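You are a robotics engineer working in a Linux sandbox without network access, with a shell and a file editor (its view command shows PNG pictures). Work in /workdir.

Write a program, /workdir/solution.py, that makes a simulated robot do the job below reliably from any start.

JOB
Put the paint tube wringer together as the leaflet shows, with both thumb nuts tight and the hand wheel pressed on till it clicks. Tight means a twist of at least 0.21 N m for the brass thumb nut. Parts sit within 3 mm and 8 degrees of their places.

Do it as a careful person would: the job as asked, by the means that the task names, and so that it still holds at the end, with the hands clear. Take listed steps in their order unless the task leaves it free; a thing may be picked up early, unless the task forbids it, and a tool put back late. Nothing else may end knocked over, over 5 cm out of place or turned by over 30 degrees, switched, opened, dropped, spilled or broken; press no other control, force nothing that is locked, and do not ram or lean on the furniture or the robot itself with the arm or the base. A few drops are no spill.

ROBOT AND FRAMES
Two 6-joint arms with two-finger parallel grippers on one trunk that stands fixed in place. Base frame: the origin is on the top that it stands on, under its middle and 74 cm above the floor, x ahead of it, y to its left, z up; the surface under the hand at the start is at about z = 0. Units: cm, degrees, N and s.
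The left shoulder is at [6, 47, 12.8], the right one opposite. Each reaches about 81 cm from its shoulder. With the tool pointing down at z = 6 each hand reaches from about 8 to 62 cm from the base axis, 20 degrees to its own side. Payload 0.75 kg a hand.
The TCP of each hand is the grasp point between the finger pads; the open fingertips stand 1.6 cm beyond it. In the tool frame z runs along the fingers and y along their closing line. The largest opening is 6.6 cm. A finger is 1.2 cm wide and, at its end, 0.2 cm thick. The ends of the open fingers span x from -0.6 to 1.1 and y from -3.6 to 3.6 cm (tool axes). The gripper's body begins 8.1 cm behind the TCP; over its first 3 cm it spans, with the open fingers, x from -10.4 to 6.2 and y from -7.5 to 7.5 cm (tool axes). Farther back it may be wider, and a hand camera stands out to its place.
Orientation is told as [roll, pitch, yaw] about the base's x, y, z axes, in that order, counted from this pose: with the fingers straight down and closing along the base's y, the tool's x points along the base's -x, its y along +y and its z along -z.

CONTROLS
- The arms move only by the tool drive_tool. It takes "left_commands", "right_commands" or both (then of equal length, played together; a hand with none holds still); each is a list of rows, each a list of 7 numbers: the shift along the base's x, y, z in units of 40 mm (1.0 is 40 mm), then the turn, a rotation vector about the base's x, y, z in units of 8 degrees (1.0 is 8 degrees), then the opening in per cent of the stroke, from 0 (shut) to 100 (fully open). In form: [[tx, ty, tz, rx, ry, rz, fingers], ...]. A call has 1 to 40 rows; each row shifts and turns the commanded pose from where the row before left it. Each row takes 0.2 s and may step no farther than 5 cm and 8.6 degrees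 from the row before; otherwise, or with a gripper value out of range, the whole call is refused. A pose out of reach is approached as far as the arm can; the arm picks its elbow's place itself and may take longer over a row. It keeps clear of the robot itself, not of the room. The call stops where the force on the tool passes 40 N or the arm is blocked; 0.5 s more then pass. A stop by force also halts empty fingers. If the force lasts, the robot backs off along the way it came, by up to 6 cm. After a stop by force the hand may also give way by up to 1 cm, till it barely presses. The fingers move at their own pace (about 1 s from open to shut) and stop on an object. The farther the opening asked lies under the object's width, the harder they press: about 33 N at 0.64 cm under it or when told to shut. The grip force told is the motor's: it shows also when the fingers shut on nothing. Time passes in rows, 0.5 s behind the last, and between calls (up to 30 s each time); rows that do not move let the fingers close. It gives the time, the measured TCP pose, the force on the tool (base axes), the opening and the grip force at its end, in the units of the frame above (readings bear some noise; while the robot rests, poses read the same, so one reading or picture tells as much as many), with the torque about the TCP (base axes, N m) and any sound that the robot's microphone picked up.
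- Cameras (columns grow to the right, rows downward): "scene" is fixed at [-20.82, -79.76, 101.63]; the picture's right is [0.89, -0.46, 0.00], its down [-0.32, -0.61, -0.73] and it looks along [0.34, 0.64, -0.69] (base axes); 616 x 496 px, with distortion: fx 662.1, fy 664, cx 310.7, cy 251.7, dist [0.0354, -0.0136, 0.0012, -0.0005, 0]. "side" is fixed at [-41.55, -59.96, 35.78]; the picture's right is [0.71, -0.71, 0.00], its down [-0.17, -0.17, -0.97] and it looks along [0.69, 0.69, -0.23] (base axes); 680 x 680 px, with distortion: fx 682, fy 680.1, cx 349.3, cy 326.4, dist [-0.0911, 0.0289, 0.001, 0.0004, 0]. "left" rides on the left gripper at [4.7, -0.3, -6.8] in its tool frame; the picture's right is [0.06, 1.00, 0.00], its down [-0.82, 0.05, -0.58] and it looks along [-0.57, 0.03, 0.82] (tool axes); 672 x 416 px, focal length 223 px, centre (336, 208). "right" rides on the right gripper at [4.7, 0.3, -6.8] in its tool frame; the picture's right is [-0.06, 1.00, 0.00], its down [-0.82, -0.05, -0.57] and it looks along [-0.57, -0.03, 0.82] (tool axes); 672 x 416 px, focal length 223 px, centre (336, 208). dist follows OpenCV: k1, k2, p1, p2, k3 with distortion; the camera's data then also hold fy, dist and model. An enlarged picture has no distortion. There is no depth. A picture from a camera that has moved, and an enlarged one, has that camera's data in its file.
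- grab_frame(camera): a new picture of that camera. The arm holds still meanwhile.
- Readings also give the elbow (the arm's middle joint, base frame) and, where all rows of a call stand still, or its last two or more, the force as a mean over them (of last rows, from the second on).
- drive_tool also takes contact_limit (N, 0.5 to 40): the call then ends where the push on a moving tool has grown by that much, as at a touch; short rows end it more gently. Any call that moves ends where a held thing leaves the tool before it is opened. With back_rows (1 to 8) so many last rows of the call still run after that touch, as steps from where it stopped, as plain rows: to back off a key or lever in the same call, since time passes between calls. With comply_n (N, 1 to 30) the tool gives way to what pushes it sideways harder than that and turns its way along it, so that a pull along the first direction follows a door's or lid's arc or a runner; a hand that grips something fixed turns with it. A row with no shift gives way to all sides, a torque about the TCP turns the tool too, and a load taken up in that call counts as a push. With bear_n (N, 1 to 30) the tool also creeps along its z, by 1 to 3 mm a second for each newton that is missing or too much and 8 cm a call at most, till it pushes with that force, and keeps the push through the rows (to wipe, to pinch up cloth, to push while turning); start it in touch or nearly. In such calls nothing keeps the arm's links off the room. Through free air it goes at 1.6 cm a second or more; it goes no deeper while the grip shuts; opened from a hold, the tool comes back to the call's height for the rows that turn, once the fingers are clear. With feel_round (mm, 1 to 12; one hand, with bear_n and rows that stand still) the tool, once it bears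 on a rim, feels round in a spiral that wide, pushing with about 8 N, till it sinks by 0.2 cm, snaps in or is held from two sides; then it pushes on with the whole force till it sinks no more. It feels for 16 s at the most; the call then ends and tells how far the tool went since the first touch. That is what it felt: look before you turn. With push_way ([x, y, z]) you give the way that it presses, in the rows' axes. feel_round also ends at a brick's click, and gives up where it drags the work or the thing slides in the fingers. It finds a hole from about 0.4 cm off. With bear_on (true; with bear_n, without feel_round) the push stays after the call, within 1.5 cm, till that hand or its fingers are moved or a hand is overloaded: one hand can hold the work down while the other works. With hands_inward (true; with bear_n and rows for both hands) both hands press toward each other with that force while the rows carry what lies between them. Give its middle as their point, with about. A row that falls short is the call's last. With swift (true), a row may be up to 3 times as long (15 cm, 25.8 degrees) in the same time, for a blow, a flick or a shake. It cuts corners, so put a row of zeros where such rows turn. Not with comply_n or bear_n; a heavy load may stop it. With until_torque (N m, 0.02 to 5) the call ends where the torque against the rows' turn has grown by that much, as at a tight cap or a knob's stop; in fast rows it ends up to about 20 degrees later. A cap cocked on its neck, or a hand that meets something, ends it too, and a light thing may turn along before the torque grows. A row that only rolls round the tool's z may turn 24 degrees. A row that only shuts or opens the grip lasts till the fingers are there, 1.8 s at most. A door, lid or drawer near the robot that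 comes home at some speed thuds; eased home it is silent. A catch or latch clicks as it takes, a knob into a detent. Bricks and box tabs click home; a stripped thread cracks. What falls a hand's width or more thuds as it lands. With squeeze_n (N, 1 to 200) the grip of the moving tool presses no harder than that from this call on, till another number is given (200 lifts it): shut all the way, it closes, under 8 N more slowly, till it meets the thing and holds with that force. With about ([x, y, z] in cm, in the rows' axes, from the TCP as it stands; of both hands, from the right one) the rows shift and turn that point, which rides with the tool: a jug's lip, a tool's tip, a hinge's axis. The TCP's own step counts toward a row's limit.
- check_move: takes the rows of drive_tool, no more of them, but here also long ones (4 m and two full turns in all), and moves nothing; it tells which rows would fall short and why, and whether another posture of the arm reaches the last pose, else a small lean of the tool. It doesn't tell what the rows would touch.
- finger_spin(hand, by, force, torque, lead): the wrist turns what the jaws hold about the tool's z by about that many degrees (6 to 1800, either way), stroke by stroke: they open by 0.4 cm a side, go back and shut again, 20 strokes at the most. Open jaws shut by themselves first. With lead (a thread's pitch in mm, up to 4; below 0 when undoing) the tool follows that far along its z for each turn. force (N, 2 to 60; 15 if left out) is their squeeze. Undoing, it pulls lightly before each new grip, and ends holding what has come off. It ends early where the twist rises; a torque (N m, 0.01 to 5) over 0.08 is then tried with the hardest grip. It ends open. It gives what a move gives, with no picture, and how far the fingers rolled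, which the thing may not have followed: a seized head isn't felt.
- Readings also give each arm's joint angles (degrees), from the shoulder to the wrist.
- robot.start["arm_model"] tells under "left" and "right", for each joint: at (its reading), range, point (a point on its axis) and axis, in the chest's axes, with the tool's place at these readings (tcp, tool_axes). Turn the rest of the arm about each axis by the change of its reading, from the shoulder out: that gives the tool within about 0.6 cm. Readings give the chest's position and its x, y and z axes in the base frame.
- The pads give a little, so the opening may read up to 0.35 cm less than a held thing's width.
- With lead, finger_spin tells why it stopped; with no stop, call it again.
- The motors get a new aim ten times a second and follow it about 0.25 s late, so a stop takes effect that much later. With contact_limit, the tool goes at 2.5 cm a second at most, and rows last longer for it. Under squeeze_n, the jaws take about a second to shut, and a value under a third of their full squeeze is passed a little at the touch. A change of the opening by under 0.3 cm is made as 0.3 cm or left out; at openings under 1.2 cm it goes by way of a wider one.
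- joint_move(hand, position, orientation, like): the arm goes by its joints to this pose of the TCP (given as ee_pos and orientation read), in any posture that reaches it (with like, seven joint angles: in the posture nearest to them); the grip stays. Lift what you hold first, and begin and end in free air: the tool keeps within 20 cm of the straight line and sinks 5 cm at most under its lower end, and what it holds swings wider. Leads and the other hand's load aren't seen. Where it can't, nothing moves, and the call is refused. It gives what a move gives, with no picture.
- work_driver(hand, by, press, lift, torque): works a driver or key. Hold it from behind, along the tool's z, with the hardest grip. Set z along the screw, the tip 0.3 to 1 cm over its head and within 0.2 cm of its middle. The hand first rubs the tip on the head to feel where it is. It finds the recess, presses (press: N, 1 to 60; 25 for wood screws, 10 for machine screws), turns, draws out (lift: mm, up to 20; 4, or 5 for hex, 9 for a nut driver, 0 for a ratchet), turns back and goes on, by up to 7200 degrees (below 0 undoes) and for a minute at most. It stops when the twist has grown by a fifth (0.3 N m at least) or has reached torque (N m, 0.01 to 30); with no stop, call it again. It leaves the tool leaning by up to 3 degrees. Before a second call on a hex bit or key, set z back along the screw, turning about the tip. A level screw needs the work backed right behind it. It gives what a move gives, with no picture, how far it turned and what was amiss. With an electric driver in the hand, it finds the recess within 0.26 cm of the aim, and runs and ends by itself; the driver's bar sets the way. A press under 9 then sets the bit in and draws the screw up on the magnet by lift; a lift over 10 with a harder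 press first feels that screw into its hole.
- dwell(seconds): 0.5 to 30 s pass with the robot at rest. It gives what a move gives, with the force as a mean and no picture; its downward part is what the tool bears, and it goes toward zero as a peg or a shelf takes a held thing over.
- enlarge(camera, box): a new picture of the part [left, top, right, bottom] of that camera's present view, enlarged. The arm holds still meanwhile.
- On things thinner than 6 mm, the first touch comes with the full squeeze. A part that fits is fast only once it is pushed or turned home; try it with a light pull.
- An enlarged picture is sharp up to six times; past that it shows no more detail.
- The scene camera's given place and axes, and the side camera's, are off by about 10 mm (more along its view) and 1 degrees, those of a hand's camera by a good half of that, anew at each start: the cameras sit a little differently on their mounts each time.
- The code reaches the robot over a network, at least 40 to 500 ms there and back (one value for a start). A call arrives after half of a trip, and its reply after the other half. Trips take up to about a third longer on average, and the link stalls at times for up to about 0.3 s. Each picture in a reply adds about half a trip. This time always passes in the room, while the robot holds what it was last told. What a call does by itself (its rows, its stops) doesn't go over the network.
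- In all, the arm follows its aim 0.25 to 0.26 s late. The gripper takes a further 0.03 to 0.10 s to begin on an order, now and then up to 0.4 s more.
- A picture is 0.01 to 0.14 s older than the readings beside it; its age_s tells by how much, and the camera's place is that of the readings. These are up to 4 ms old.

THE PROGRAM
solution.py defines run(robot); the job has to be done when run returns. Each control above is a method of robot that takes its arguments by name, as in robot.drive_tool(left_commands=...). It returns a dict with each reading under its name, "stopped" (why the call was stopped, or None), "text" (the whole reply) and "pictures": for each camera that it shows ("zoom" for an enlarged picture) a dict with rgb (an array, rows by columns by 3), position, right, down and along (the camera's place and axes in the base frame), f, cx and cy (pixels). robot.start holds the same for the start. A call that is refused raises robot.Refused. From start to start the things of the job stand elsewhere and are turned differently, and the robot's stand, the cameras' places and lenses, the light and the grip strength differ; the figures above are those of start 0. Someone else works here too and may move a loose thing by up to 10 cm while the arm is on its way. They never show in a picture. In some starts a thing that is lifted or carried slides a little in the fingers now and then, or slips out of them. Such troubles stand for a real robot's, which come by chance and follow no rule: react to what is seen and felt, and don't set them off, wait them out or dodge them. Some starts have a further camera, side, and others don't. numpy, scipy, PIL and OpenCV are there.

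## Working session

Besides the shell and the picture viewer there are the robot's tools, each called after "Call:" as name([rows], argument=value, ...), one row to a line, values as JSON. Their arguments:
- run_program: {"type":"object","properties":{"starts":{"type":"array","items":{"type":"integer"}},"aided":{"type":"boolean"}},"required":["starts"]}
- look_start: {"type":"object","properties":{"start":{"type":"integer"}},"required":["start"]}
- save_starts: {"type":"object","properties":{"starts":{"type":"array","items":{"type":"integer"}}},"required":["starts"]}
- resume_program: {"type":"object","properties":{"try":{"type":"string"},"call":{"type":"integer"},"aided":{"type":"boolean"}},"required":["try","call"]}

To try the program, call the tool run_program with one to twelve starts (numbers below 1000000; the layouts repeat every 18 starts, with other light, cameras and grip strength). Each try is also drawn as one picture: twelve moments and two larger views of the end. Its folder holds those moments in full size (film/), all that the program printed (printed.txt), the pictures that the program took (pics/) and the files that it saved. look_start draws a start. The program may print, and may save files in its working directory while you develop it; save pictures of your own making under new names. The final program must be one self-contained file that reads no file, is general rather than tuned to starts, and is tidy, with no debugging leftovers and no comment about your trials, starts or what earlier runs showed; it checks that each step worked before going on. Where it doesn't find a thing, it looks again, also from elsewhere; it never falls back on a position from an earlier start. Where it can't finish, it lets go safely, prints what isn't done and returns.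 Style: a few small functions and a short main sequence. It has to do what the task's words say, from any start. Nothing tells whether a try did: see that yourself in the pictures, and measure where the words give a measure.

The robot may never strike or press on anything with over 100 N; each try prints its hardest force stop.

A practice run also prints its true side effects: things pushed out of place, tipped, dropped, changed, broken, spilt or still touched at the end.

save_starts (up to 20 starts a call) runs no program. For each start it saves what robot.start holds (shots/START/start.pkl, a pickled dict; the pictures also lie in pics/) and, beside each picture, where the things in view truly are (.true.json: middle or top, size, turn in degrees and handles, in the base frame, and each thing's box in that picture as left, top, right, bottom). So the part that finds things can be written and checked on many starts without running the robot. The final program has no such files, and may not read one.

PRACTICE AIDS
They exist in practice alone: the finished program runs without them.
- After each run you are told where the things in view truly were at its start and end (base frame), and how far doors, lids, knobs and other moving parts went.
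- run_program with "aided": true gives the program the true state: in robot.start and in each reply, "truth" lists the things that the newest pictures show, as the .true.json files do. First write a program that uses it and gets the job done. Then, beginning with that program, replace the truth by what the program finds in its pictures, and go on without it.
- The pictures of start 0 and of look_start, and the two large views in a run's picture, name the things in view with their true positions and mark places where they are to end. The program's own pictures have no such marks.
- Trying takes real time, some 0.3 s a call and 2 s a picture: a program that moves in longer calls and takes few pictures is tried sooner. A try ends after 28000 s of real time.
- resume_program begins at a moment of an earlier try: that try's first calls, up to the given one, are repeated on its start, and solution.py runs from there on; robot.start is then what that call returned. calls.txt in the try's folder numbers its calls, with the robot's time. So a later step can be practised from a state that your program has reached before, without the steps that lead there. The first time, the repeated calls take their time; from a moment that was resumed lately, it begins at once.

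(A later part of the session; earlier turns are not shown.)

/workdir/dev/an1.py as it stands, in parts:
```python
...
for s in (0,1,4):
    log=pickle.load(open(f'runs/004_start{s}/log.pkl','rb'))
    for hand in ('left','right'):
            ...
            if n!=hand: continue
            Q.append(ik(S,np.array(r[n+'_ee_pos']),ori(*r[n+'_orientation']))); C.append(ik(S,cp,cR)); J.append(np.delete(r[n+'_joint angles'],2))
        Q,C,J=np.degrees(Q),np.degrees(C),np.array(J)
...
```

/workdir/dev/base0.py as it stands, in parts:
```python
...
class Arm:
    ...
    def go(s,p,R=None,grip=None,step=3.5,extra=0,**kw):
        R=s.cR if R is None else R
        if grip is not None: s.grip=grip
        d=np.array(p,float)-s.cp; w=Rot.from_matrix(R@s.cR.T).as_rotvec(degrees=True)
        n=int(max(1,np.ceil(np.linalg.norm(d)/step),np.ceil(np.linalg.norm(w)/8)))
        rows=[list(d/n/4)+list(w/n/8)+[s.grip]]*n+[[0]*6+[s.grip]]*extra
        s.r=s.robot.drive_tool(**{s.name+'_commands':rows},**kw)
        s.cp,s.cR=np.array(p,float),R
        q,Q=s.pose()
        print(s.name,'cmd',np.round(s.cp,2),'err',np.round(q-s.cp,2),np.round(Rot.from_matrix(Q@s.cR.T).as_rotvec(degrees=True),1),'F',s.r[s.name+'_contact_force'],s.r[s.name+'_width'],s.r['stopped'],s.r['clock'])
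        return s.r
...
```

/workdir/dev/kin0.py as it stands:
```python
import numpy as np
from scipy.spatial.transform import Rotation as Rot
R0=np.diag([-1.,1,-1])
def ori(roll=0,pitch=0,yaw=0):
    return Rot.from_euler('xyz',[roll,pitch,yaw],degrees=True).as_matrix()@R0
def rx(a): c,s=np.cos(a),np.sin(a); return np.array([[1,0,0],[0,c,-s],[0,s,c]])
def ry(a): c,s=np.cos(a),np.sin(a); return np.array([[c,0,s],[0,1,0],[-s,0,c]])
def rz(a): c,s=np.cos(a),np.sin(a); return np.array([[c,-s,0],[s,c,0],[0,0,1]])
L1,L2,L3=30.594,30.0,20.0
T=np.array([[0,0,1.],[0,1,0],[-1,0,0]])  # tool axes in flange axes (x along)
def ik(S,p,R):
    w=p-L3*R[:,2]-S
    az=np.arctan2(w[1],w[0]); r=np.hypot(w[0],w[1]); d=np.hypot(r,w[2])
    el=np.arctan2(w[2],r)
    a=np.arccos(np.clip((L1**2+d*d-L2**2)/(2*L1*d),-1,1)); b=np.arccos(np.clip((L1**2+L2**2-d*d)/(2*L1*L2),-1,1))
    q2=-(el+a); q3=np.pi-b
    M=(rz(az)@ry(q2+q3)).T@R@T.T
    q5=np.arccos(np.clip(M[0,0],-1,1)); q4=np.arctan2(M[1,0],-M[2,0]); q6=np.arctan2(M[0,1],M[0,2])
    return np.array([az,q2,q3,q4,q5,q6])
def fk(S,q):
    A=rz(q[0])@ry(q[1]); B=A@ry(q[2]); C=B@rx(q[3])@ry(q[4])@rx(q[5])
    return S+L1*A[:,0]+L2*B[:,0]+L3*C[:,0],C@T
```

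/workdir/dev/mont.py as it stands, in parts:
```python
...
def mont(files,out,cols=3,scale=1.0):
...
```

```bash
cd /workdir; cat >> dev/kin0.py <<'E'
def jac(S,q):
    A0=rz(q[0]); A=A0@ry(q[1]); B=A@ry(q[2]); B4=B@rx(q[3]); C=B4@ry(q[4])
    e=S+L1*A[:,0]; w=e+L2*B[:,0]; p=w+L3*C[:,0]
    ax=[np.array([0,0,1.]),A0[:,1],A0[:,1],B[:,0],B4[:,1],C[:,0]]; pt=[S,S,e,w,w,w]
    return np.array([np.r_[np.cross(a,p-o),a] for a,o in zip(ax,pt)]).T
E
cat > dev/an2.py <<'E'
import sys; sys.path.insert(0,'dev')
from kin0 import *
import pickle,cv2
np.set_printoptions(precision=2,suppress=True,linewidth=200)
def plot(series,w=900,h=150):
    im=np.full((h,w,3),255,np.uint8); lo=min(s.min() for s in series); hi=max(s.max() for s in series)
    for s,c in zip(series,[(255,0,0),(0,0,255),(0,160,0)]):
        P=np.c_[np.linspace(40,w-5,len(s)),h-5-(s-lo)/(hi-lo)*(h-10)].astype(np.int32)
        cv2.polylines(im,[P],False,c,1)
    cv2.putText(im,'%.2f'%hi,(0,12),0,.4,(0,0,0));cv2.putText(im,'%.2f'%lo,(0,h-3),0,.4,(0,0,0)); im[-1]=0
    return im
cols=[]
for s in (0,):
    log=pickle.load(open(f'runs/004_start{s}/log.pkl','rb'))
    for hand in ('left','right'):
        S=np.array([6,47. if hand=='left' else -47,12.8])
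        Q=[];C=[];Tq=[]
        for n,cp,cR,r in log:
            if n!=hand: continue
            Q.append(ik(S,np.array(r[n+'_ee_pos']),ori(*r[n+'_orientation']))); C.append(ik(S,cp,cR))
            Tq.append(jac(S,Q[-1]).T@np.r_[np.array(r[n+'_contact_force'])/100,r[n+'_ft_torque']])
        Q,C,Tq=np.degrees(Q),np.degrees(C),np.array(Tq)
        E=C-Q; ims=[]
        for j in range(6):
            A=np.c_[Tq[:,j],np.ones(len(E))]; k=np.linalg.lstsq(A,E[:,j],rcond=None)[0]
            print(hand,j,'deg/Nm',k,'res',(A@k-E[:,j]).std().round(2),'tau range',Tq[:,j].min().round(2),Tq[:,j].max().round(2))
            ims.append(plot([E[:,j],A@k]))
        cols.append(np.vstack(ims))
cv2.imwrite('v/a.png',np.hstack(cols))
E
python3 dev/an2.py
```

```text
left 0 deg/Nm [-0.3   0.13] res 0.16 tau range -0.69 0.68
left 1 deg/Nm [ 0.34 -0.51] res 0.87 tau range -1.77 2.67
left 2 deg/Nm [-0.16 -0.87] res 0.23 tau range -4.15 4.07
left 3 deg/Nm [-0.08 -0.17] res 0.17 tau range -0.28 0.26
left 4 deg/Nm [0.1  0.42] res 0.26 tau range -2.89 2.53
left 5 deg/Nm [-4.04  0.23] res 0.21 tau range -0.06 0.07
right 0 deg/Nm [-0.26 -0.15] res 0.44 tau range -0.65 0.74
right 1 deg/Nm [0.56 1.12] res 0.72 tau range -1.0 1.73
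right 2 deg/Nm [-0.25 -0.1 ] res 0.38 tau range -3.15 3.77
right 3 deg/Nm [-0.56  0.05] res 0.77 tau range -0.54 0.31
right 4 deg/Nm [ 0.16 -0.75] res 0.5 tau range -2.07 2.15
right 5 deg/Nm [ 5.9  -0.35] res 0.68 tau range -0.05 0.07
```

View /workdir/v/a.png

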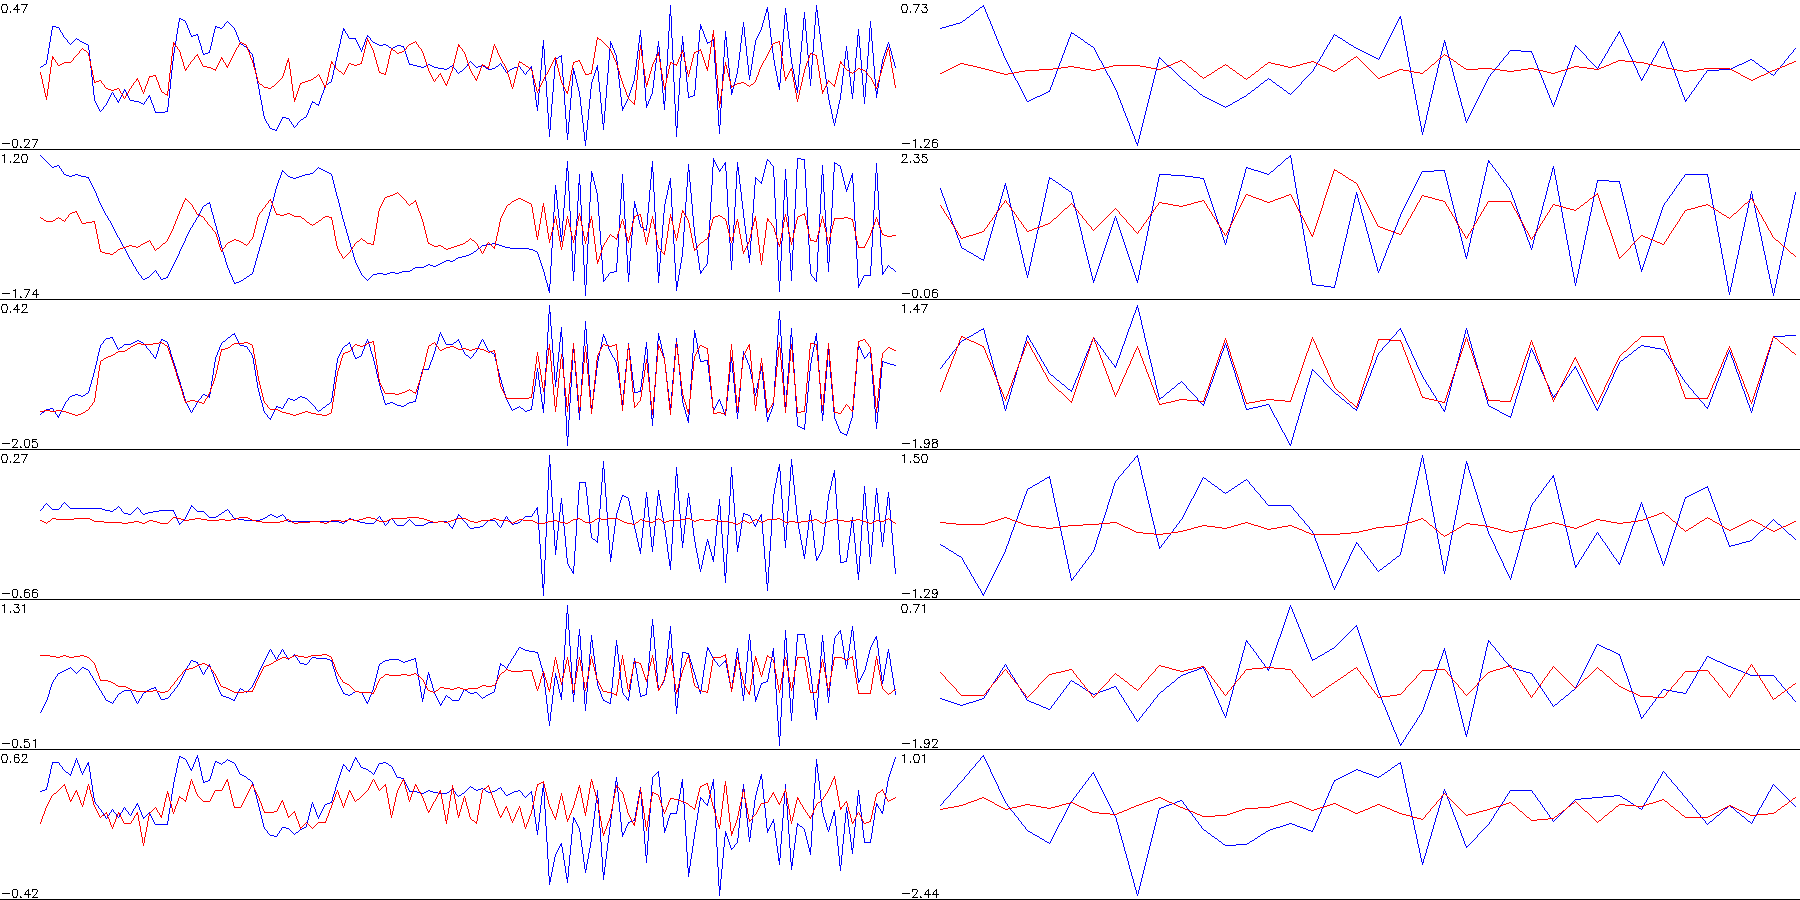

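```bash
cd /workdir; cat dev/kin0.py > dev/base1.py; cat >> dev/base1.py <<'E'
import pickle,time
LOG=[]; SHOTS=[]
BAND=np.radians([.19,1.12,.55,.21,.31,.2])
def rv(R): return Rot.from_matrix(R).as_rotvec()
def mat(v): return Rot.from_rotvec(v).as_matrix()
class Arm:
    def __init__(s,robot,name):
        s.robot=robot; s.name=name; s.grip=100
        s.S=np.array([6,47. if name=='left' else -47,12.8])
        s.read(robot.start); s.cmd=s.q.copy(); s.side=np.zeros(6)
    def read(s,r):
        s.r=r; s.p=np.array(r[s.name+'_ee_pos']); s.R=ori(*r[s.name+'_orientation']); s.q=ik(s.S,s.p,s.R)
        s.w=r[s.name+'_width']; s.F=np.array(r[s.name+'_contact_force'])
    def send(s,qs,tag='',**kw):
        p,R=fk(s.S,s.cmd); rows=[]
        for q in qs:
            p2,R2=fk(s.S,q); rows.append([*((p2-p)/4),*(np.degrees(rv(R2@R.T))/8),s.grip]); p,R=p2,R2
        q0=s.q; c0=s.cmd
        s.read(s.robot.drive_tool(**{s.name+'_commands':[[float(x) for x in r] for r in rows]},**kw))
        s.cmd=np.array(qs[-1]); dq=s.q-q0
        s.side=np.where(abs(dq)>np.radians(.12),np.sign(dq),np.clip(s.side+(s.cmd-c0)/BAND,-1,1))
        LOG.append((s.name,tag,s.cmd.copy(),s.q.copy(),s.side.copy(),s.F,s.w,s.r['stopped'],s.r['clock']))
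    def go(s,p,R=None,grip=None,step=3.5,**kw):
        R=s.R if R is None else R
        if grip is not None: s.grip=grip
        p=np.array(p,float); d=p-s.p; w=rv(R@s.R.T)
        n=int(max(1,np.ceil(np.linalg.norm(d)/step),np.ceil(np.degrees(np.linalg.norm(w))/5.5)))
        Q=[s.q]+[ik(s.S,s.p+d*k/n,mat(w*k/n)@s.R) for k in range(1,n+1)]
        off=s.cmd-s.q-s.side*BAND
        side=s.side; qs=[]
        for a,b in zip(Q,Q[1:]):
            side=np.clip(side+4*(b-a)/BAND,-1,1); qs.append(b+off+side*BAND*.8)
        s.send(qs,'go',**kw)
    def settle(s,p,R,tol=.03,n=8):
        qt=ik(s.S,np.array(p,float),R)
        for i in range(n):
            err=np.linalg.norm(s.p-p)
            if err<tol: break
            e=qt-s.q
            act=abs(e)*np.array([45,20,35,20,20,3])>tol*.6
            s.send([s.cmd+act*(e*.9+(np.sign(e)-s.side)*BAND*.75)],'settle')
        print('settle',i,np.round(s.p-p,2),np.round(np.degrees(rv(s.R@R.T)),1))
    def shot(s,pt=None,k=1,tag='',uv=None):
        if k==1: r=s.robot.grab_frame(camera=s.name); pic=r['pictures'][s.name]
        else:
            sg=1 if s.name=='left' else -1
            if uv is None:
                c=s.p+s.R@np.array([4.7,-.3*sg,-6.8]); ax=s.R@np.array([[.06*sg,1,0],[-.82,.05*sg,-.58],[-.57,.03*sg,.82]]).T
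                v=ax.T@(np.array(pt)-c); uv=np.array([336,208])+222.6*v[:2]/v[2]
            w,h=336/k,208/k
            u=np.clip(uv,[w,h],[672-w,416-h])
            r=s.robot.enlarge(camera=s.name,box=[round(u[0]-w),round(u[1]-h),round(u[0]+w),round(u[1]+h)]); pic=r['pictures']['zoom']
        SHOTS.append(dict(pic,hand=s.name,tag=tag,p=s.p,R=s.R,q=s.q,side=s.side,w=s.w,keys=list(r.keys()),truth=r.get('truth')))
def dump():
    pickle.dump((LOG,SHOTS),open('log.pkl','wb'))
E
cat dev/base1.py > solution.py; cat >> solution.py <<'E'
def run(robot):
    try: main(robot)
    finally: dump()
def main(robot):
    L,R=Arm(robot,'left'),Arm(robot,'right')
    F=[np.array(t['centre'])*[1,1,0] for t in robot.start['truth'] if t['name']=='wringer frame'][0]
    R.go([20,-28,22],ori())
    for A in (R,L):
        if A is L: L.go([25,25,22],ori(yaw=-30))
        for g in (100,55,25,0):
            A.go(A.p,grip=g); A.send([A.cmd]*3); A.shot(k=2,uv=(336,215),tag='fing')
        A.go(A.p,grip=100)
    rng=np.random.default_rng(2)
    for i,yaw in enumerate([0,0,-20,-45,-60,-90,-90,-90,-120,-150,-170,-140,-90,-40,0,20,45,70,90,90]):
        p=F+[1,0,16.5]+rng.uniform(-1,1,3)*[2,4,1]
        Rm=ori(yaw=yaw)@mat([0,np.radians(rng.uniform(0,15)),0])
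        L.go(p,Rm)
        if i%2: L.settle(p,Rm)
        L.shot(F+[1,0,5],1.6,'frame')
    L.go(F+[0,4,17],ori())
    for y in (4.3,-4.3):
        for yaw in (0,-90):
            L.go(F+[2,y,15.5],ori(yaw=yaw)); L.shot(F+[2,y,10.5],4,'top')
    L.go([20,30,22],ori())
    for i,yaw in enumerate([0,30,60,90,120,90,45,0]):
        p=F+[-4,-9,15]+rng.uniform(-1,1,3)*[2,2,1]
        Rm=ori(yaw=yaw)
        R.go(p,Rm); R.shot(F+[1,0,5],1.6,'frame')
E
```

```text
(no output)
```

Call:
run_program(starts=[0,2], aided=true)

```text
start 0: the program ran to its end; ended at 165 s after 174 calls; force stops 0; side effects: none; picture: runs/005_start0/film.png
truly, at the start (base frame, cm): brass roller middle [25.0, 28.2, 2.4], turned -54.0 degrees; steel roller middle [31.5, 29.0, 2.4], turned -55.0 degrees; white spacer block middle [19.7, 12.4, 0.7], turned 11.0 degrees; red pressure block middle [22.6, -14.8, 1.3], turned -112.0 degrees; white spacer block middle [19.5, -9.8, 0.7], turned -176.0 degrees; red pressure block middle [17.2, -24.1, 0.7], turned 146.0 degrees; bridge plate middle [39.5, 29.0, 1.8], turned -90.0 degrees; tube bed middle [39.4, -4.3, 3.0], turned -109.0 degrees; brass thumb nut middle [10.3, 0.6, 0.7], turned -158.0 degrees; brass thumb nut middle [31.5, -20.9, 1.3], turned 115.0 degrees; hand wheel middle [47.0, -21.3, 1.7], turned 150.0 degrees; wringer frame middle [29.0, 9.0, 6.5], turned -90.0 degrees; wringer board middle [33.0, 9.0, 1.3], turned -90.0 degrees; wringer leaflet middle [58.6, 6.8, 13.3], turned -88.0 degrees
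truly, at the end (base frame, cm): brass roller middle [25.0, 28.2, 2.4], turned -54.0 degrees; steel roller middle [31.5, 29.0, 2.4], turned -55.0 degrees; white spacer block middle [19.7, 12.4, 0.7], turned 11.0 degrees; red pressure block middle [22.6, -14.8, 1.3], turned -112.0 degrees; white spacer block middle [19.5, -9.8, 0.7], turned -176.0 degrees; red pressure block middle [17.2, -24.1, 0.7], turned 146.0 degrees; bridge plate middle [39.5, 29.0, 1.8], turned -90.0 degrees; tube bed middle [39.4, -4.3, 3.0], turned -109.0 degrees; brass thumb nut middle [10.3, 0.6, 0.7], turned -158.0 degrees; brass thumb nut middle [31.5, -20.9, 1.3], turned 115.0 degrees; hand wheel middle [47.0, -21.3, 1.7], turned 150.0 degrees; wringer frame middle [29.0, 9.0, 6.5], turned -90.0 degrees; wringer board middle [33.0, 9.0, 1.3], turned -90.0 degrees; wringer leaflet middle [58.6, 6.8, 13.3], turned -88.0 degrees
settle 7 [ 0.02 -0.05 -0.02] [ 0.1 -0.  -0. ]
settle 7 [ 0.18 -0.04 -0.12] [-0.3 -0.1  0.2]
settle 7 [0.04 0.11 0.32] [-0.3 -0.1  0.1]
settle 7 [ 0.06 -0.12 -0.21] [ 0.1  0.1 -0.2]
settle 7 [-0.02 -0.02 -0.14] [ 0.2  0.1 -0.4]
settle 7 [-0.    0.09 -0.07] [ 0.2 -0.1 -0.1]
settle 7 [ 0.11 -0.05  0.14] [-0.3 -0.4 -0.1]
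settle 7 [-0.05  0.11 -0.08] [0.5 0.2 0.1]
settle 7 [ 0.02 -0.01 -0.01] [-0.   0.   0.1]
settle 7 [ 0.03 -0.2   0.5 ] [-0.4 -0.3  0. ]

start 2: the program ran to its end; ended at 176 s after 174 calls; force stops 0; side effects: none; picture: runs/005_start2/film.png
truly, at the start (base frame, cm): brass roller middle [20.0, 23.2, 2.4], turned -56.0 degrees; steel roller middle [26.5, 24.0, 2.4], turned -58.0 degrees; white spacer block middle [28.2, -10.9, 1.3], turned 5.0 degrees; red pressure block middle [22.3, -33.0, 0.7], turned -173.0 degrees; white spacer block middle [24.3, 15.7, 1.3], turned 107.0 degrees; red pressure block middle [7.2, -23.2, 0.7], turned -146.0 degrees; bridge plate middle [34.5, 24.0, 1.8], turned -90.0 degrees; tube bed middle [37.8, 11.4, 3.0], turned -95.0 degrees; brass thumb nut middle [6.7, -7.9, 0.7], turned -59.0 degrees; brass thumb nut middle [25.7, -28.0, 0.8], turned -71.0 degrees; hand wheel middle [36.2, -20.3, 2.1], turned -85.0 degrees; wringer frame middle [24.0, 4.0, 6.5], turned -90.0 degrees; wringer board middle [28.0, 4.0, 1.3], turned -90.0 degrees; wringer leaflet middle [54.3, 2.4, 13.3], turned -84.0 degrees; saucer leaflet middle [57.9, 51.5, 13.3], turned -90.0 degrees
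truly, at the end (base frame, cm): brass roller middle [20.0, 23.2, 2.4], turned -56.0 degrees; steel roller middle [26.5, 24.0, 2.4], turned -58.0 degrees; white spacer block middle [28.2, -10.9, 1.3], turned 5.0 degrees; red pressure block middle [22.3, -33.0, 0.7], turned -173.0 degrees; white spacer block middle [24.3, 15.7, 1.3], turned 107.0 degrees; red pressure block middle [7.2, -23.2, 0.7], turned -146.0 degrees; bridge plate middle [34.5, 24.0, 1.8], turned -90.0 degrees; tube bed middle [37.8, 11.4, 3.0], turned -95.0 degrees; brass thumb nut middle [6.7, -7.9, 0.7], turned -59.0 degrees; brass thumb nut middle [25.7, -28.0, 0.8], turned -71.0 degrees; hand wheel middle [36.2, -20.3, 2.1], turned -85.0 degrees; wringer frame middle [24.0, 4.0, 6.5], turned -90.0 degrees; wringer board middle [28.0, 4.0, 1.3], turned -90.0 degrees; wringer leaflet middle [54.3, 2.4, 13.3], turned -84.0 degrees; saucer leaflet middle [57.9, 51.5, 13.3], turned -90.0 degrees
settle 7 [ 0.11 -0.15  0.01] [-0.2 -0.2 -0.3]
settle 7 [-0.05 -0.1  -0.02] [-0.1  0.1 -0.2]
settle 7 [0.1  0.01 0.04] [-0.2 -0.1 -0.2]
settle 7 [ 0.04  0.05 -0.46] [ 0.2 -0.  -0.2]
settle 7 [-0.03  0.02 -0.07] [ 0.1 -0.1  0.3]
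settle 7 [-0.04 -0.07 -0.05] [-0.3  0.2 -0.3]
settle 7 [ 0.22 -0.33  0.66] [-1.  -0.5  0. ]
settle 7 [-0.07  0.02 -0.08] [ 0.1 -0.1 -0.2]
settle 7 [ 0.11 -0.04  0.07] [-0.4 -0.3 -0.1]
settle 7 [-0.11 -0.08  0.09] [-0.1 -0.1  0.3]
```

```bash
cd /workdir; cat > dev/an3.py <<'E'
import pickle,sys,numpy as np
np.set_printoptions(precision=2,suppress=True,linewidth=200)
LOG,SHOTS=pickle.load(open('runs/005_start0/log.pkl','rb'))
print(SHOTS[0]['keys'])
n=0
for a,b in zip(LOG,LOG[1:]):
    if b[1]=='settle':
        n+=1
        if 8<n<=32: print(a[1][0],'dc',np.degrees(b[2]-a[2]),'dq',np.degrees(b[3]-a[3]),'E',np.degrees(b[2]-b[3]))
sys.path.insert(0,'dev'); from mont import mont
fr=[s['rgb'][...,::-1].copy() for s in SHOTS]
mont(fr[:8]+fr[28:32],'v/a.png',4,.75); mont(fr[8:28],'v/b.png',4,.6)
E
python3 dev/an3.py
```

```text
['stopped', 'text', '2.00 times; it has an f, cx and cy of its own', 'truth', 'pictures']
g dc [-0.43  0.06 -0.25  0.11  0.    0.  ] dq [-0.24  0.22 -0.53  0.32  0.27  0.08] E [-0.25  0.75 -1.32  0.51  0.48  0.04]
s dc [ 0.35 -1.82  1.06 -0.52 -0.69  0.  ] dq [ 0.22  0.13  0.05 -0.51 -0.18 -0.02] E [-0.11 -1.2  -0.32  0.5  -0.03  0.07]
s dc [-0.41 -1.94  0.22  0.57 -0.06  0.  ] dq [-0.08 -1.56  0.42  0.3  -0.33  0.11] E [-0.44 -1.58 -0.52  0.77  0.24 -0.05]
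s dc [-0.05  2.83 -1.02  0.    0.7  -0.68] dq [-0.06  0.54 -0.22  0.18  0.42 -0.53] E [-0.44  0.7  -1.33  0.59  0.52 -0.2 ]
s dc [ 0.    0.66  0.   -0.49 -0.61  0.  ] dq [-0.02  0.64 -0.14 -0.42 -0.38  0.05] E [-0.41  0.72 -1.19  0.51  0.29 -0.25]
s dc [0.   0.08 0.95 0.51 0.66 0.  ] dq [ 0.    0.14  0.2   0.34  0.44 -0.05] E [-0.42  0.66 -0.44  0.69  0.51 -0.2 ]
s dc [ 0.    0.   -0.88 -0.42 -0.66  0.  ] dq [-0.03  0.07  0.03 -0.22 -0.14 -0.15] E [-0.39  0.59 -1.35  0.49 -0.01 -0.05]
s dc [ 0.33 -1.79 -0.24  0.41 -0.07  0.  ] dq [ 0.23 -0.04 -0.01  0.06 -0.54  0.23] E [-0.29 -1.15 -1.58  0.83  0.45 -0.29]
g dc [ 0.4   0.05  0.99  0.19 -0.65  0.  ] dq [ 0.06  0.15  0.04  0.32 -0.13  0.29] E [-0.08  0.16  0.17  0.88 -0.61 -0.11]
s dc [ 0.06 -1.76  0.21 -0.41 -0.07  0.  ] dq [ 0.19  0.08 -0.09 -0.33 -0.03  0.14] E [-0.21 -1.67  0.47  0.8  -0.65 -0.24]
s dc [-0.4  -0.51  0.22  0.51  0.    0.  ] dq [ 0.01  0.01  0.01  0.09 -0.07  0.02] E [-0.61 -2.19  0.68  1.22 -0.59 -0.26]
s dc [-0.12 -0.16  0.21  0.12  0.    0.  ] dq [-0.1  -0.06  0.15  0.12  0.07  0.11] E [-0.63 -2.29  0.74  1.22 -0.65 -0.37]
s dc [-0.03 -0.11  0.07  0.    0.    0.  ] dq [-0.   -0.03  0.05 -0.   -0.02 -0.01] E [-0.65 -2.37  0.76  1.22 -0.63 -0.36]
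s dc [-0.02 -0.08  0.    0.    0.    0.  ] dq [-0.2  -0.11  0.09  0.07 -0.01 -0.09] E [-0.48 -2.33  0.67  1.15 -0.62 -0.27]
s dc [ 0.44  0.   -0.88 -0.36  0.    0.  ] dq [ 0.06 -0.35  0.02 -0.04 -0.1  -0.11] E [-0.1  -1.98 -0.22  0.83 -0.52 -0.17]
s dc [ 0.1   2.02 -0.23  0.    0.54  0.  ] dq [ 0.25 -0.07  0.   -0.08  0.11  0.05] E [-0.25  0.12 -0.46  0.91 -0.1  -0.21]
g dc [ 0.35  0.93 -1.46 -0.67  0.68  0.  ] dq [-0.04  1.27 -2.07 -0.31  0.96 -0.22] E [-0.16  0.59 -1.15  0.59  0.07 -0.42]
s dc [ 0.13 -1.89  1.23 -0.08 -0.65  0.  ] dq [ 0.21  0.13  0.19 -0.53 -0.17 -0.24] E [-0.23 -1.43 -0.11  1.04 -0.41 -0.19]
s dc [-0.37 -2.01  0.24  0.71  0.    0.  ] dq [-0.06 -1.16  0.3   0.65  0.21 -0.02] E [-0.54 -2.28 -0.17  1.1  -0.62 -0.16]
s dc [-0.04  2.39 -0.86 -0.51 -0.69  0.  ] dq [-0.16  0.04 -0.16 -0.22 -1.   -0.01] E [-0.42  0.07 -0.87  0.81 -0.31 -0.15]
s dc [0.4  0.68 0.94 0.   1.14 0.  ] dq [ 0.12  0.19  0.28 -0.15  0.6  -0.05] E [-0.14  0.56 -0.21  0.96  0.22 -0.1 ]
s dc [ 0.    0.51 -0.96  0.45  0.13  0.65] dq [ 0.02  0.48 -0.06  0.28  0.33  0.53] E [-0.16  0.59 -1.12  1.13  0.02  0.02]
s dc [ 0.    0.08 -0.19 -0.43 -0.63  0.  ] dq [ 0.01  0.44 -0.68 -0.11 -0.04  0.11] E [-0.17  0.23 -0.63  0.81 -0.57 -0.08]
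s dc [ 0.   -2.    1.35  0.   -0.13  0.  ] dq [-0.02  0.11  0.22 -0.01 -0.11 -0.05] E [-0.15 -1.88  0.5   0.82 -0.6  -0.03]
```

View /workdir/v/a.png

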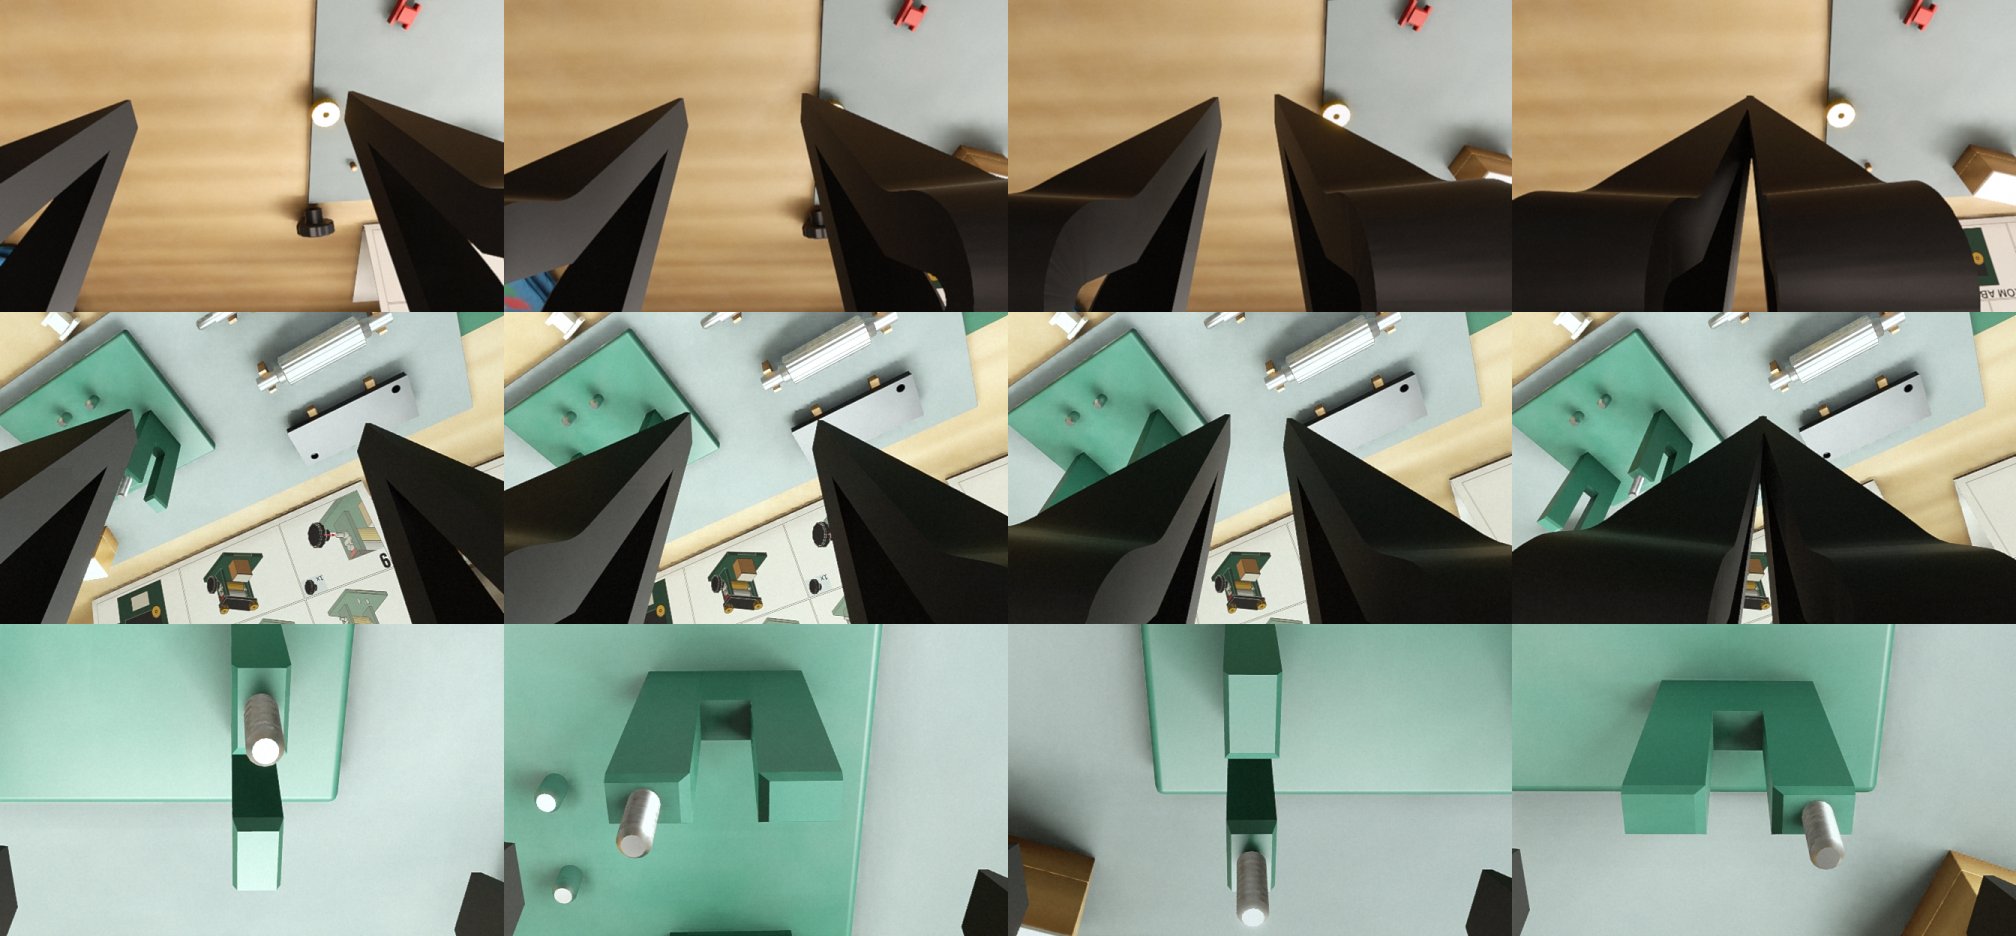

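```bash
cd /workdir; cat dev/base1.py > solution.py; cat >> solution.py <<'E'
def run(robot):
    try: main(robot)
    finally: dump()
def main(robot):
    L,R=Arm(robot,'left'),Arm(robot,'right')
    mode=int(round(robot.start['left_ee_pos'][0]*100))!=2696
    R.go([20,-28,22],ori())
    L.go([27,10,17],ori(yaw=-30))
    d=np.radians
    if not mode:
        for j in range(5):
            e=np.eye(6)[j]
            L.send([L.cmd+e*d(1.5*k) for k in (1,2)],f'big{j}')
            for i in range(3): L.send([L.cmd],f'z{j}')
            for i in range(10): L.send([L.cmd+e*d(.08)],f'p{j}')
            st=.25 if j==1 else .15 if j==2 else .08
            for i in range(16): L.send([L.cmd-e*d(st)],f'm{j}')
            for i in range(2): L.send([L.cmd],f'z{j}')
    else:
        rng=np.random.default_rng(0)
        c=L.cmd.copy(); p0,R0_=fk(L.S,c)
        for kind,(per,n,amp) in enumerate([(1,12,2.5),(2,16,2.),(2,28,2.)]):
            for i in range(10):
                t=ik(L.S,p0+rng.uniform(-1,1,3)*.7,R0_)
                L.send([t+BAND*amp*(1-(k//per)/(n//per))*(-1)**(k//per) for k in range(n)]+[t],f'd{kind}')
E
```

```text
(no output)
```

Call:
run_program(starts=[0,1])

```text
start 0: the program ran to its end; ended at 135 s after 162 calls; force stops 0; side effects: none; picture: runs/006_start0/film.png
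truly, at the start (base frame, cm): brass roller middle [25.0, 28.2, 2.4], turned -54.0 degrees; steel roller middle [31.5, 29.0, 2.4], turned -55.0 degrees; white spacer block middle [19.7, 12.4, 0.7], turned 11.0 degrees; red pressure block middle [22.6, -14.8, 1.3], turned -112.0 degrees; white spacer block middle [19.5, -9.8, 0.7], turned -176.0 degrees; red pressure block middle [17.2, -24.1, 0.7], turned 146.0 degrees; bridge plate middle [39.5, 29.0, 1.8], turned -90.0 degrees; tube bed middle [39.4, -4.3, 3.0], turned -109.0 degrees; brass thumb nut middle [10.3, 0.6, 0.7], turned -158.0 degrees; brass thumb nut middle [31.5, -20.9, 1.3], turned 115.0 degrees; hand wheel middle [47.0, -21.3, 1.7], turned 150.0 degrees; wringer frame middle [29.0, 9.0, 6.5], turned -90.0 degrees; wringer board middle [33.0, 9.0, 1.3], turned -90.0 degrees; wringer leaflet middle [58.6, 6.8, 13.3], turned -88.0 degrees
truly, at the end (base frame, cm): brass roller middle [25.0, 28.2, 2.4], turned -54.0 degrees; steel roller middle [31.5, 29.0, 2.4], turned -55.0 degrees; white spacer block middle [19.7, 12.4, 0.7], turned 11.0 degrees; red pressure block middle [22.6, -14.8, 1.3], turned -112.0 degrees; white spacer block middle [19.5, -9.8, 0.7], turned -176.0 degrees; red pressure block middle [17.2, -24.1, 0.7], turned 146.0 degrees; bridge plate middle [39.5, 29.0, 1.8], turned -90.0 degrees; tube bed middle [39.4, -4.3, 3.0], turned -109.0 degrees; brass thumb nut middle [10.3, 0.6, 0.7], turned -158.0 degrees; brass thumb nut middle [31.5, -20.9, 1.3], turned 115.0 degrees; hand wheel middle [47.0, -21.3, 1.7], turned 150.0 degrees; wringer frame middle [29.0, 9.0, 6.5], turned -90.0 degrees; wringer board middle [33.0, 9.0, 1.3], turned -90.0 degrees; wringer leaflet middle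 [58.6, 6.8, 13.3], turned -88.0 degrees; blue painting t-shirt middle [22.5, -67.4, 2.8], its own corners (two of the hem, then the upper outer ends) [[28.8, -69.2, 0.2], [25.9, -60.5, 0.2], [22.9, -57.8, 0.1], [26.9, -75.6, 0.1]], the middle of its top edge [12.5, -65.3, 0.2], 20% lying open

start 1: the program crashed; ended at 5 s after 3 calls; force stops 0; side effects: none; picture: runs/006_start1/film.png
truly, at the start (base frame, cm): brass roller middle [25.0, 28.2, 2.4], turned -54.0 degrees; steel roller middle [31.5, 29.0, 2.4], turned -56.0 degrees; white spacer block middle [17.0, 3.4, 0.7], turned -153.0 degrees; red pressure block middle [10.0, -13.7, 0.7], turned 137.0 degrees; white spacer block middle [20.1, -9.5, 0.8], turned -100.0 degrees; red pressure block middle [11.5, -23.8, 0.7], turned -179.0 degrees; bridge plate middle [39.5, 29.0, 1.8], turned -90.0 degrees; tube bed middle [41.1, -6.0, 3.0], turned -70.0 degrees; brass thumb nut middle [12.6, 3.7, 0.7], turned 175.0 degrees; brass thumb nut middle [31.8, -20.8, 1.3], turned -15.0 degrees; hand wheel middle [37.3, -17.9, 2.1], turned -2.0 degrees; wringer frame middle [29.0, 9.0, 6.5], turned -90.0 degrees; wringer board middle [33.0, 9.0, 1.3], turned -90.0 degrees; wringer leaflet middle [57.9, -1.2, 13.3], turned -88.0 degrees
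truly, at the end (base frame, cm): brass roller middle [25.0, 28.2, 2.4], turned -54.0 degrees; steel roller middle [31.5, 29.0, 2.4], turned -56.0 degrees; white spacer block middle [17.0, 3.4, 0.7], turned -153.0 degrees; red pressure block middle [10.0, -13.7, 0.7], turned 137.0 degrees; white spacer block middle [20.1, -9.5, 0.8], turned -100.0 degrees; red pressure block middle [11.5, -23.8, 0.7], turned -179.0 degrees; bridge plate middle [39.5, 29.0, 1.8], turned -90.0 degrees; tube bed middle [41.1, -6.0, 3.0], turned -70.0 degrees; brass thumb nut middle [12.6, 3.7, 0.7], turned 175.0 degrees; brass thumb nut middle [31.8, -20.8, 1.3], turned -15.0 degrees; hand wheel middle [37.3, -17.9, 2.1], turned -2.0 degrees; wringer frame middle [29.0, 9.0, 6.5], turned -90.0 degrees; wringer board middle [33.0, 9.0, 1.3], turned -90.0 degrees; wringer leaflet middle [57.9, -1.2, 13.3], turned -88.0 degrees; blue painting t-shirt middle [22.5, -67.4, 2.8], its own corners (two of the hem, then the upper outer ends) [[28.8, -69.2, 0.2], [25.9, -60.5, 0.2], [22.9, -57.8, 0.1], [26.9, -75.6, 0.1]], the middle of its top edge [12.6, -65.3, 0.2], 20% lying open
Traceback (most recent call last):
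  File "solution.py", line 84, in run
    try: main(robot)
         ~~~~^^^^^^^
  File "solution.py", line 107, in main
    L.send([t+BAND*amp*(1-(k//per)/(n//per))*(-1)**(k//per) for k in range(n)]+[t],f'd{kind}')
    ~~~~~~^^^^^^^^^^^^^^^^^^^^^^^^^^^^^^^^^^^^^^^^^^^^^^^^^^^^^^^^^^^^^^^^^^^^^^^^^^^^^^^^^^^^
  File "solution.py", line 46, in send
    s.read(s.robot.drive_tool(**{s.name+'_commands':[[float(x) for x in r] for r in rows]},**kw))
           ~~~~~~~~~~~~~~~~~~^^^^^^^^^^^^^^^^^^^^^^^^^^^^^^^^^^^^^^^^^^^^^^^^^^^^^^^^^^^^^^^^^^^
Refused: row 2 steps farther than a row can; nothing moved
```

```bash
cd /workdir; cat > dev/an3.py <<'E'
import pickle,sys,numpy as np
sys.path.insert(0,'dev'); from kin0 import *
np.set_printoptions(precision=2,suppress=True,linewidth=250)
LOG,SHOTS=pickle.load(open('runs/006_start0/log.pkl','rb'))
for j in range(5):
    D=np.degrees([b[3]-a[3] for a,b in zip(LOG,LOG[1:]) if b[1][-1]==str(j)])
    print(j,D[:,j]); print('   others rms',np.sqrt((D[4:]**2).mean(0)))
LOG,SHOTS=pickle.load(open('runs/006_start1/log.pkl','rb'))
S=np.array([6,47,12.8])
for k in range(3):
    E=np.degrees([b[2]-b[3] for b in LOG if b[1]==f'd{k}']); P=np.array([fk(S,b[2])[0]-fk(S,b[3])[0] for b in LOG if b[1]==f'd{k}'])
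    print(k,E.mean(0),E.std(0),P.mean(0),P.std(0))
E
python3 dev/an3.py
```

```text
0 [ 2.72  0.05 -0.02  0.01  0.1   0.06  0.07  0.09  0.22  0.08  0.05  0.07  0.16  0.05  0.01 -0.01  0.   -0.01 -0.01 -0.07 -0.07 -0.12 -0.1  -0.16 -0.02 -0.01 -0.09 -0.06 -0.07 -0.04 -0.01 -0.03]
   others rms [0.08 0.04 0.05 0.03 0.07 0.06]
1 [ 2.51  0.01  0.06  0.   -0.02  0.06  0.19  0.11  0.08  0.01  0.    0.41  0.    0.04 -0.03  0.01  0.02  0.03 -0.02  0.01 -0.06  0.   -0.15 -0.08 -0.17 -0.21 -0.68 -0.   -0.24 -0.18 -0.01 -0.01]
   others rms [0.02 0.18 0.06 0.07 0.13 0.03]
2 [ 2.69  0.03  0.   -0.    0.01  0.15  0.09  0.11 -0.05  0.21  0.15  0.04  0.05  0.04  0.02 -0.04 -0.01  0.02 -0.12 -0.3  -0.09 -0.39 -0.03 -0.11  0.01 -0.12 -0.28 -0.08 -0.27 -0.19 -0.04  0.04]
   others rms [0.02 0.03 0.15 0.06 0.07 0.03]
3 [ 2.66  0.    0.05 -0.    0.41  0.   -0.   -0.    0.05 -0.   -0.    0.41 -0.03 -0.    0.09  0.   -0.   -0.09 -0.   -0.24 -0.   -0.   -0.   -0.   -0.   -0.   -0.67  0.05  0.    0.   -0.    0.  ]
   others rms [0.02 0.02 0.04 0.18 0.07 0.05]
4 [ 2.41  0.16 -0.01 -0.01  0.    0.14 -0.01  0.13 -0.04 -0.01  0.27  0.28  0.    0.27  0.02  0.11 -0.06  0.01  0.02 -0.07  0.01 -0.15  0.02  0.03 -0.18 -0.11 -0.25 -0.08 -0.06  0.02 -0.1   0.02]
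   others rms [0.02 0.03 0.05 0.03 0.12 0.03]
0 nan nan nan nan
1 nan nan nan nan
2 nan nan nan nan/workdir/dev/an3.py:12: RuntimeWarning: Mean of empty slice.
  print(k,E.mean(0),E.std(0),P.mean(0),P.std(0))
numpy/_core/_methods.py:144: RuntimeWarning: invalid value encountered in scalar divide
  ret = ret.dtype.type(ret / rcount)
numpy/_core/_methods.py:222: RuntimeWarning: Degrees of freedom <= 0 for slice
  ret = _var(a, axis=axis, dtype=dtype, out=out, ddof=ddof,
numpy/_core/_methods.py:180: RuntimeWarning: invalid value encountered in divide
  arrmean = um.true_divide(arrmean, div, out=arrmean,
numpy/_core/_methods.py:214: RuntimeWarning: invalid value encountered in scalar divide
  ret = ret.dtype.type(ret / rcount)
```

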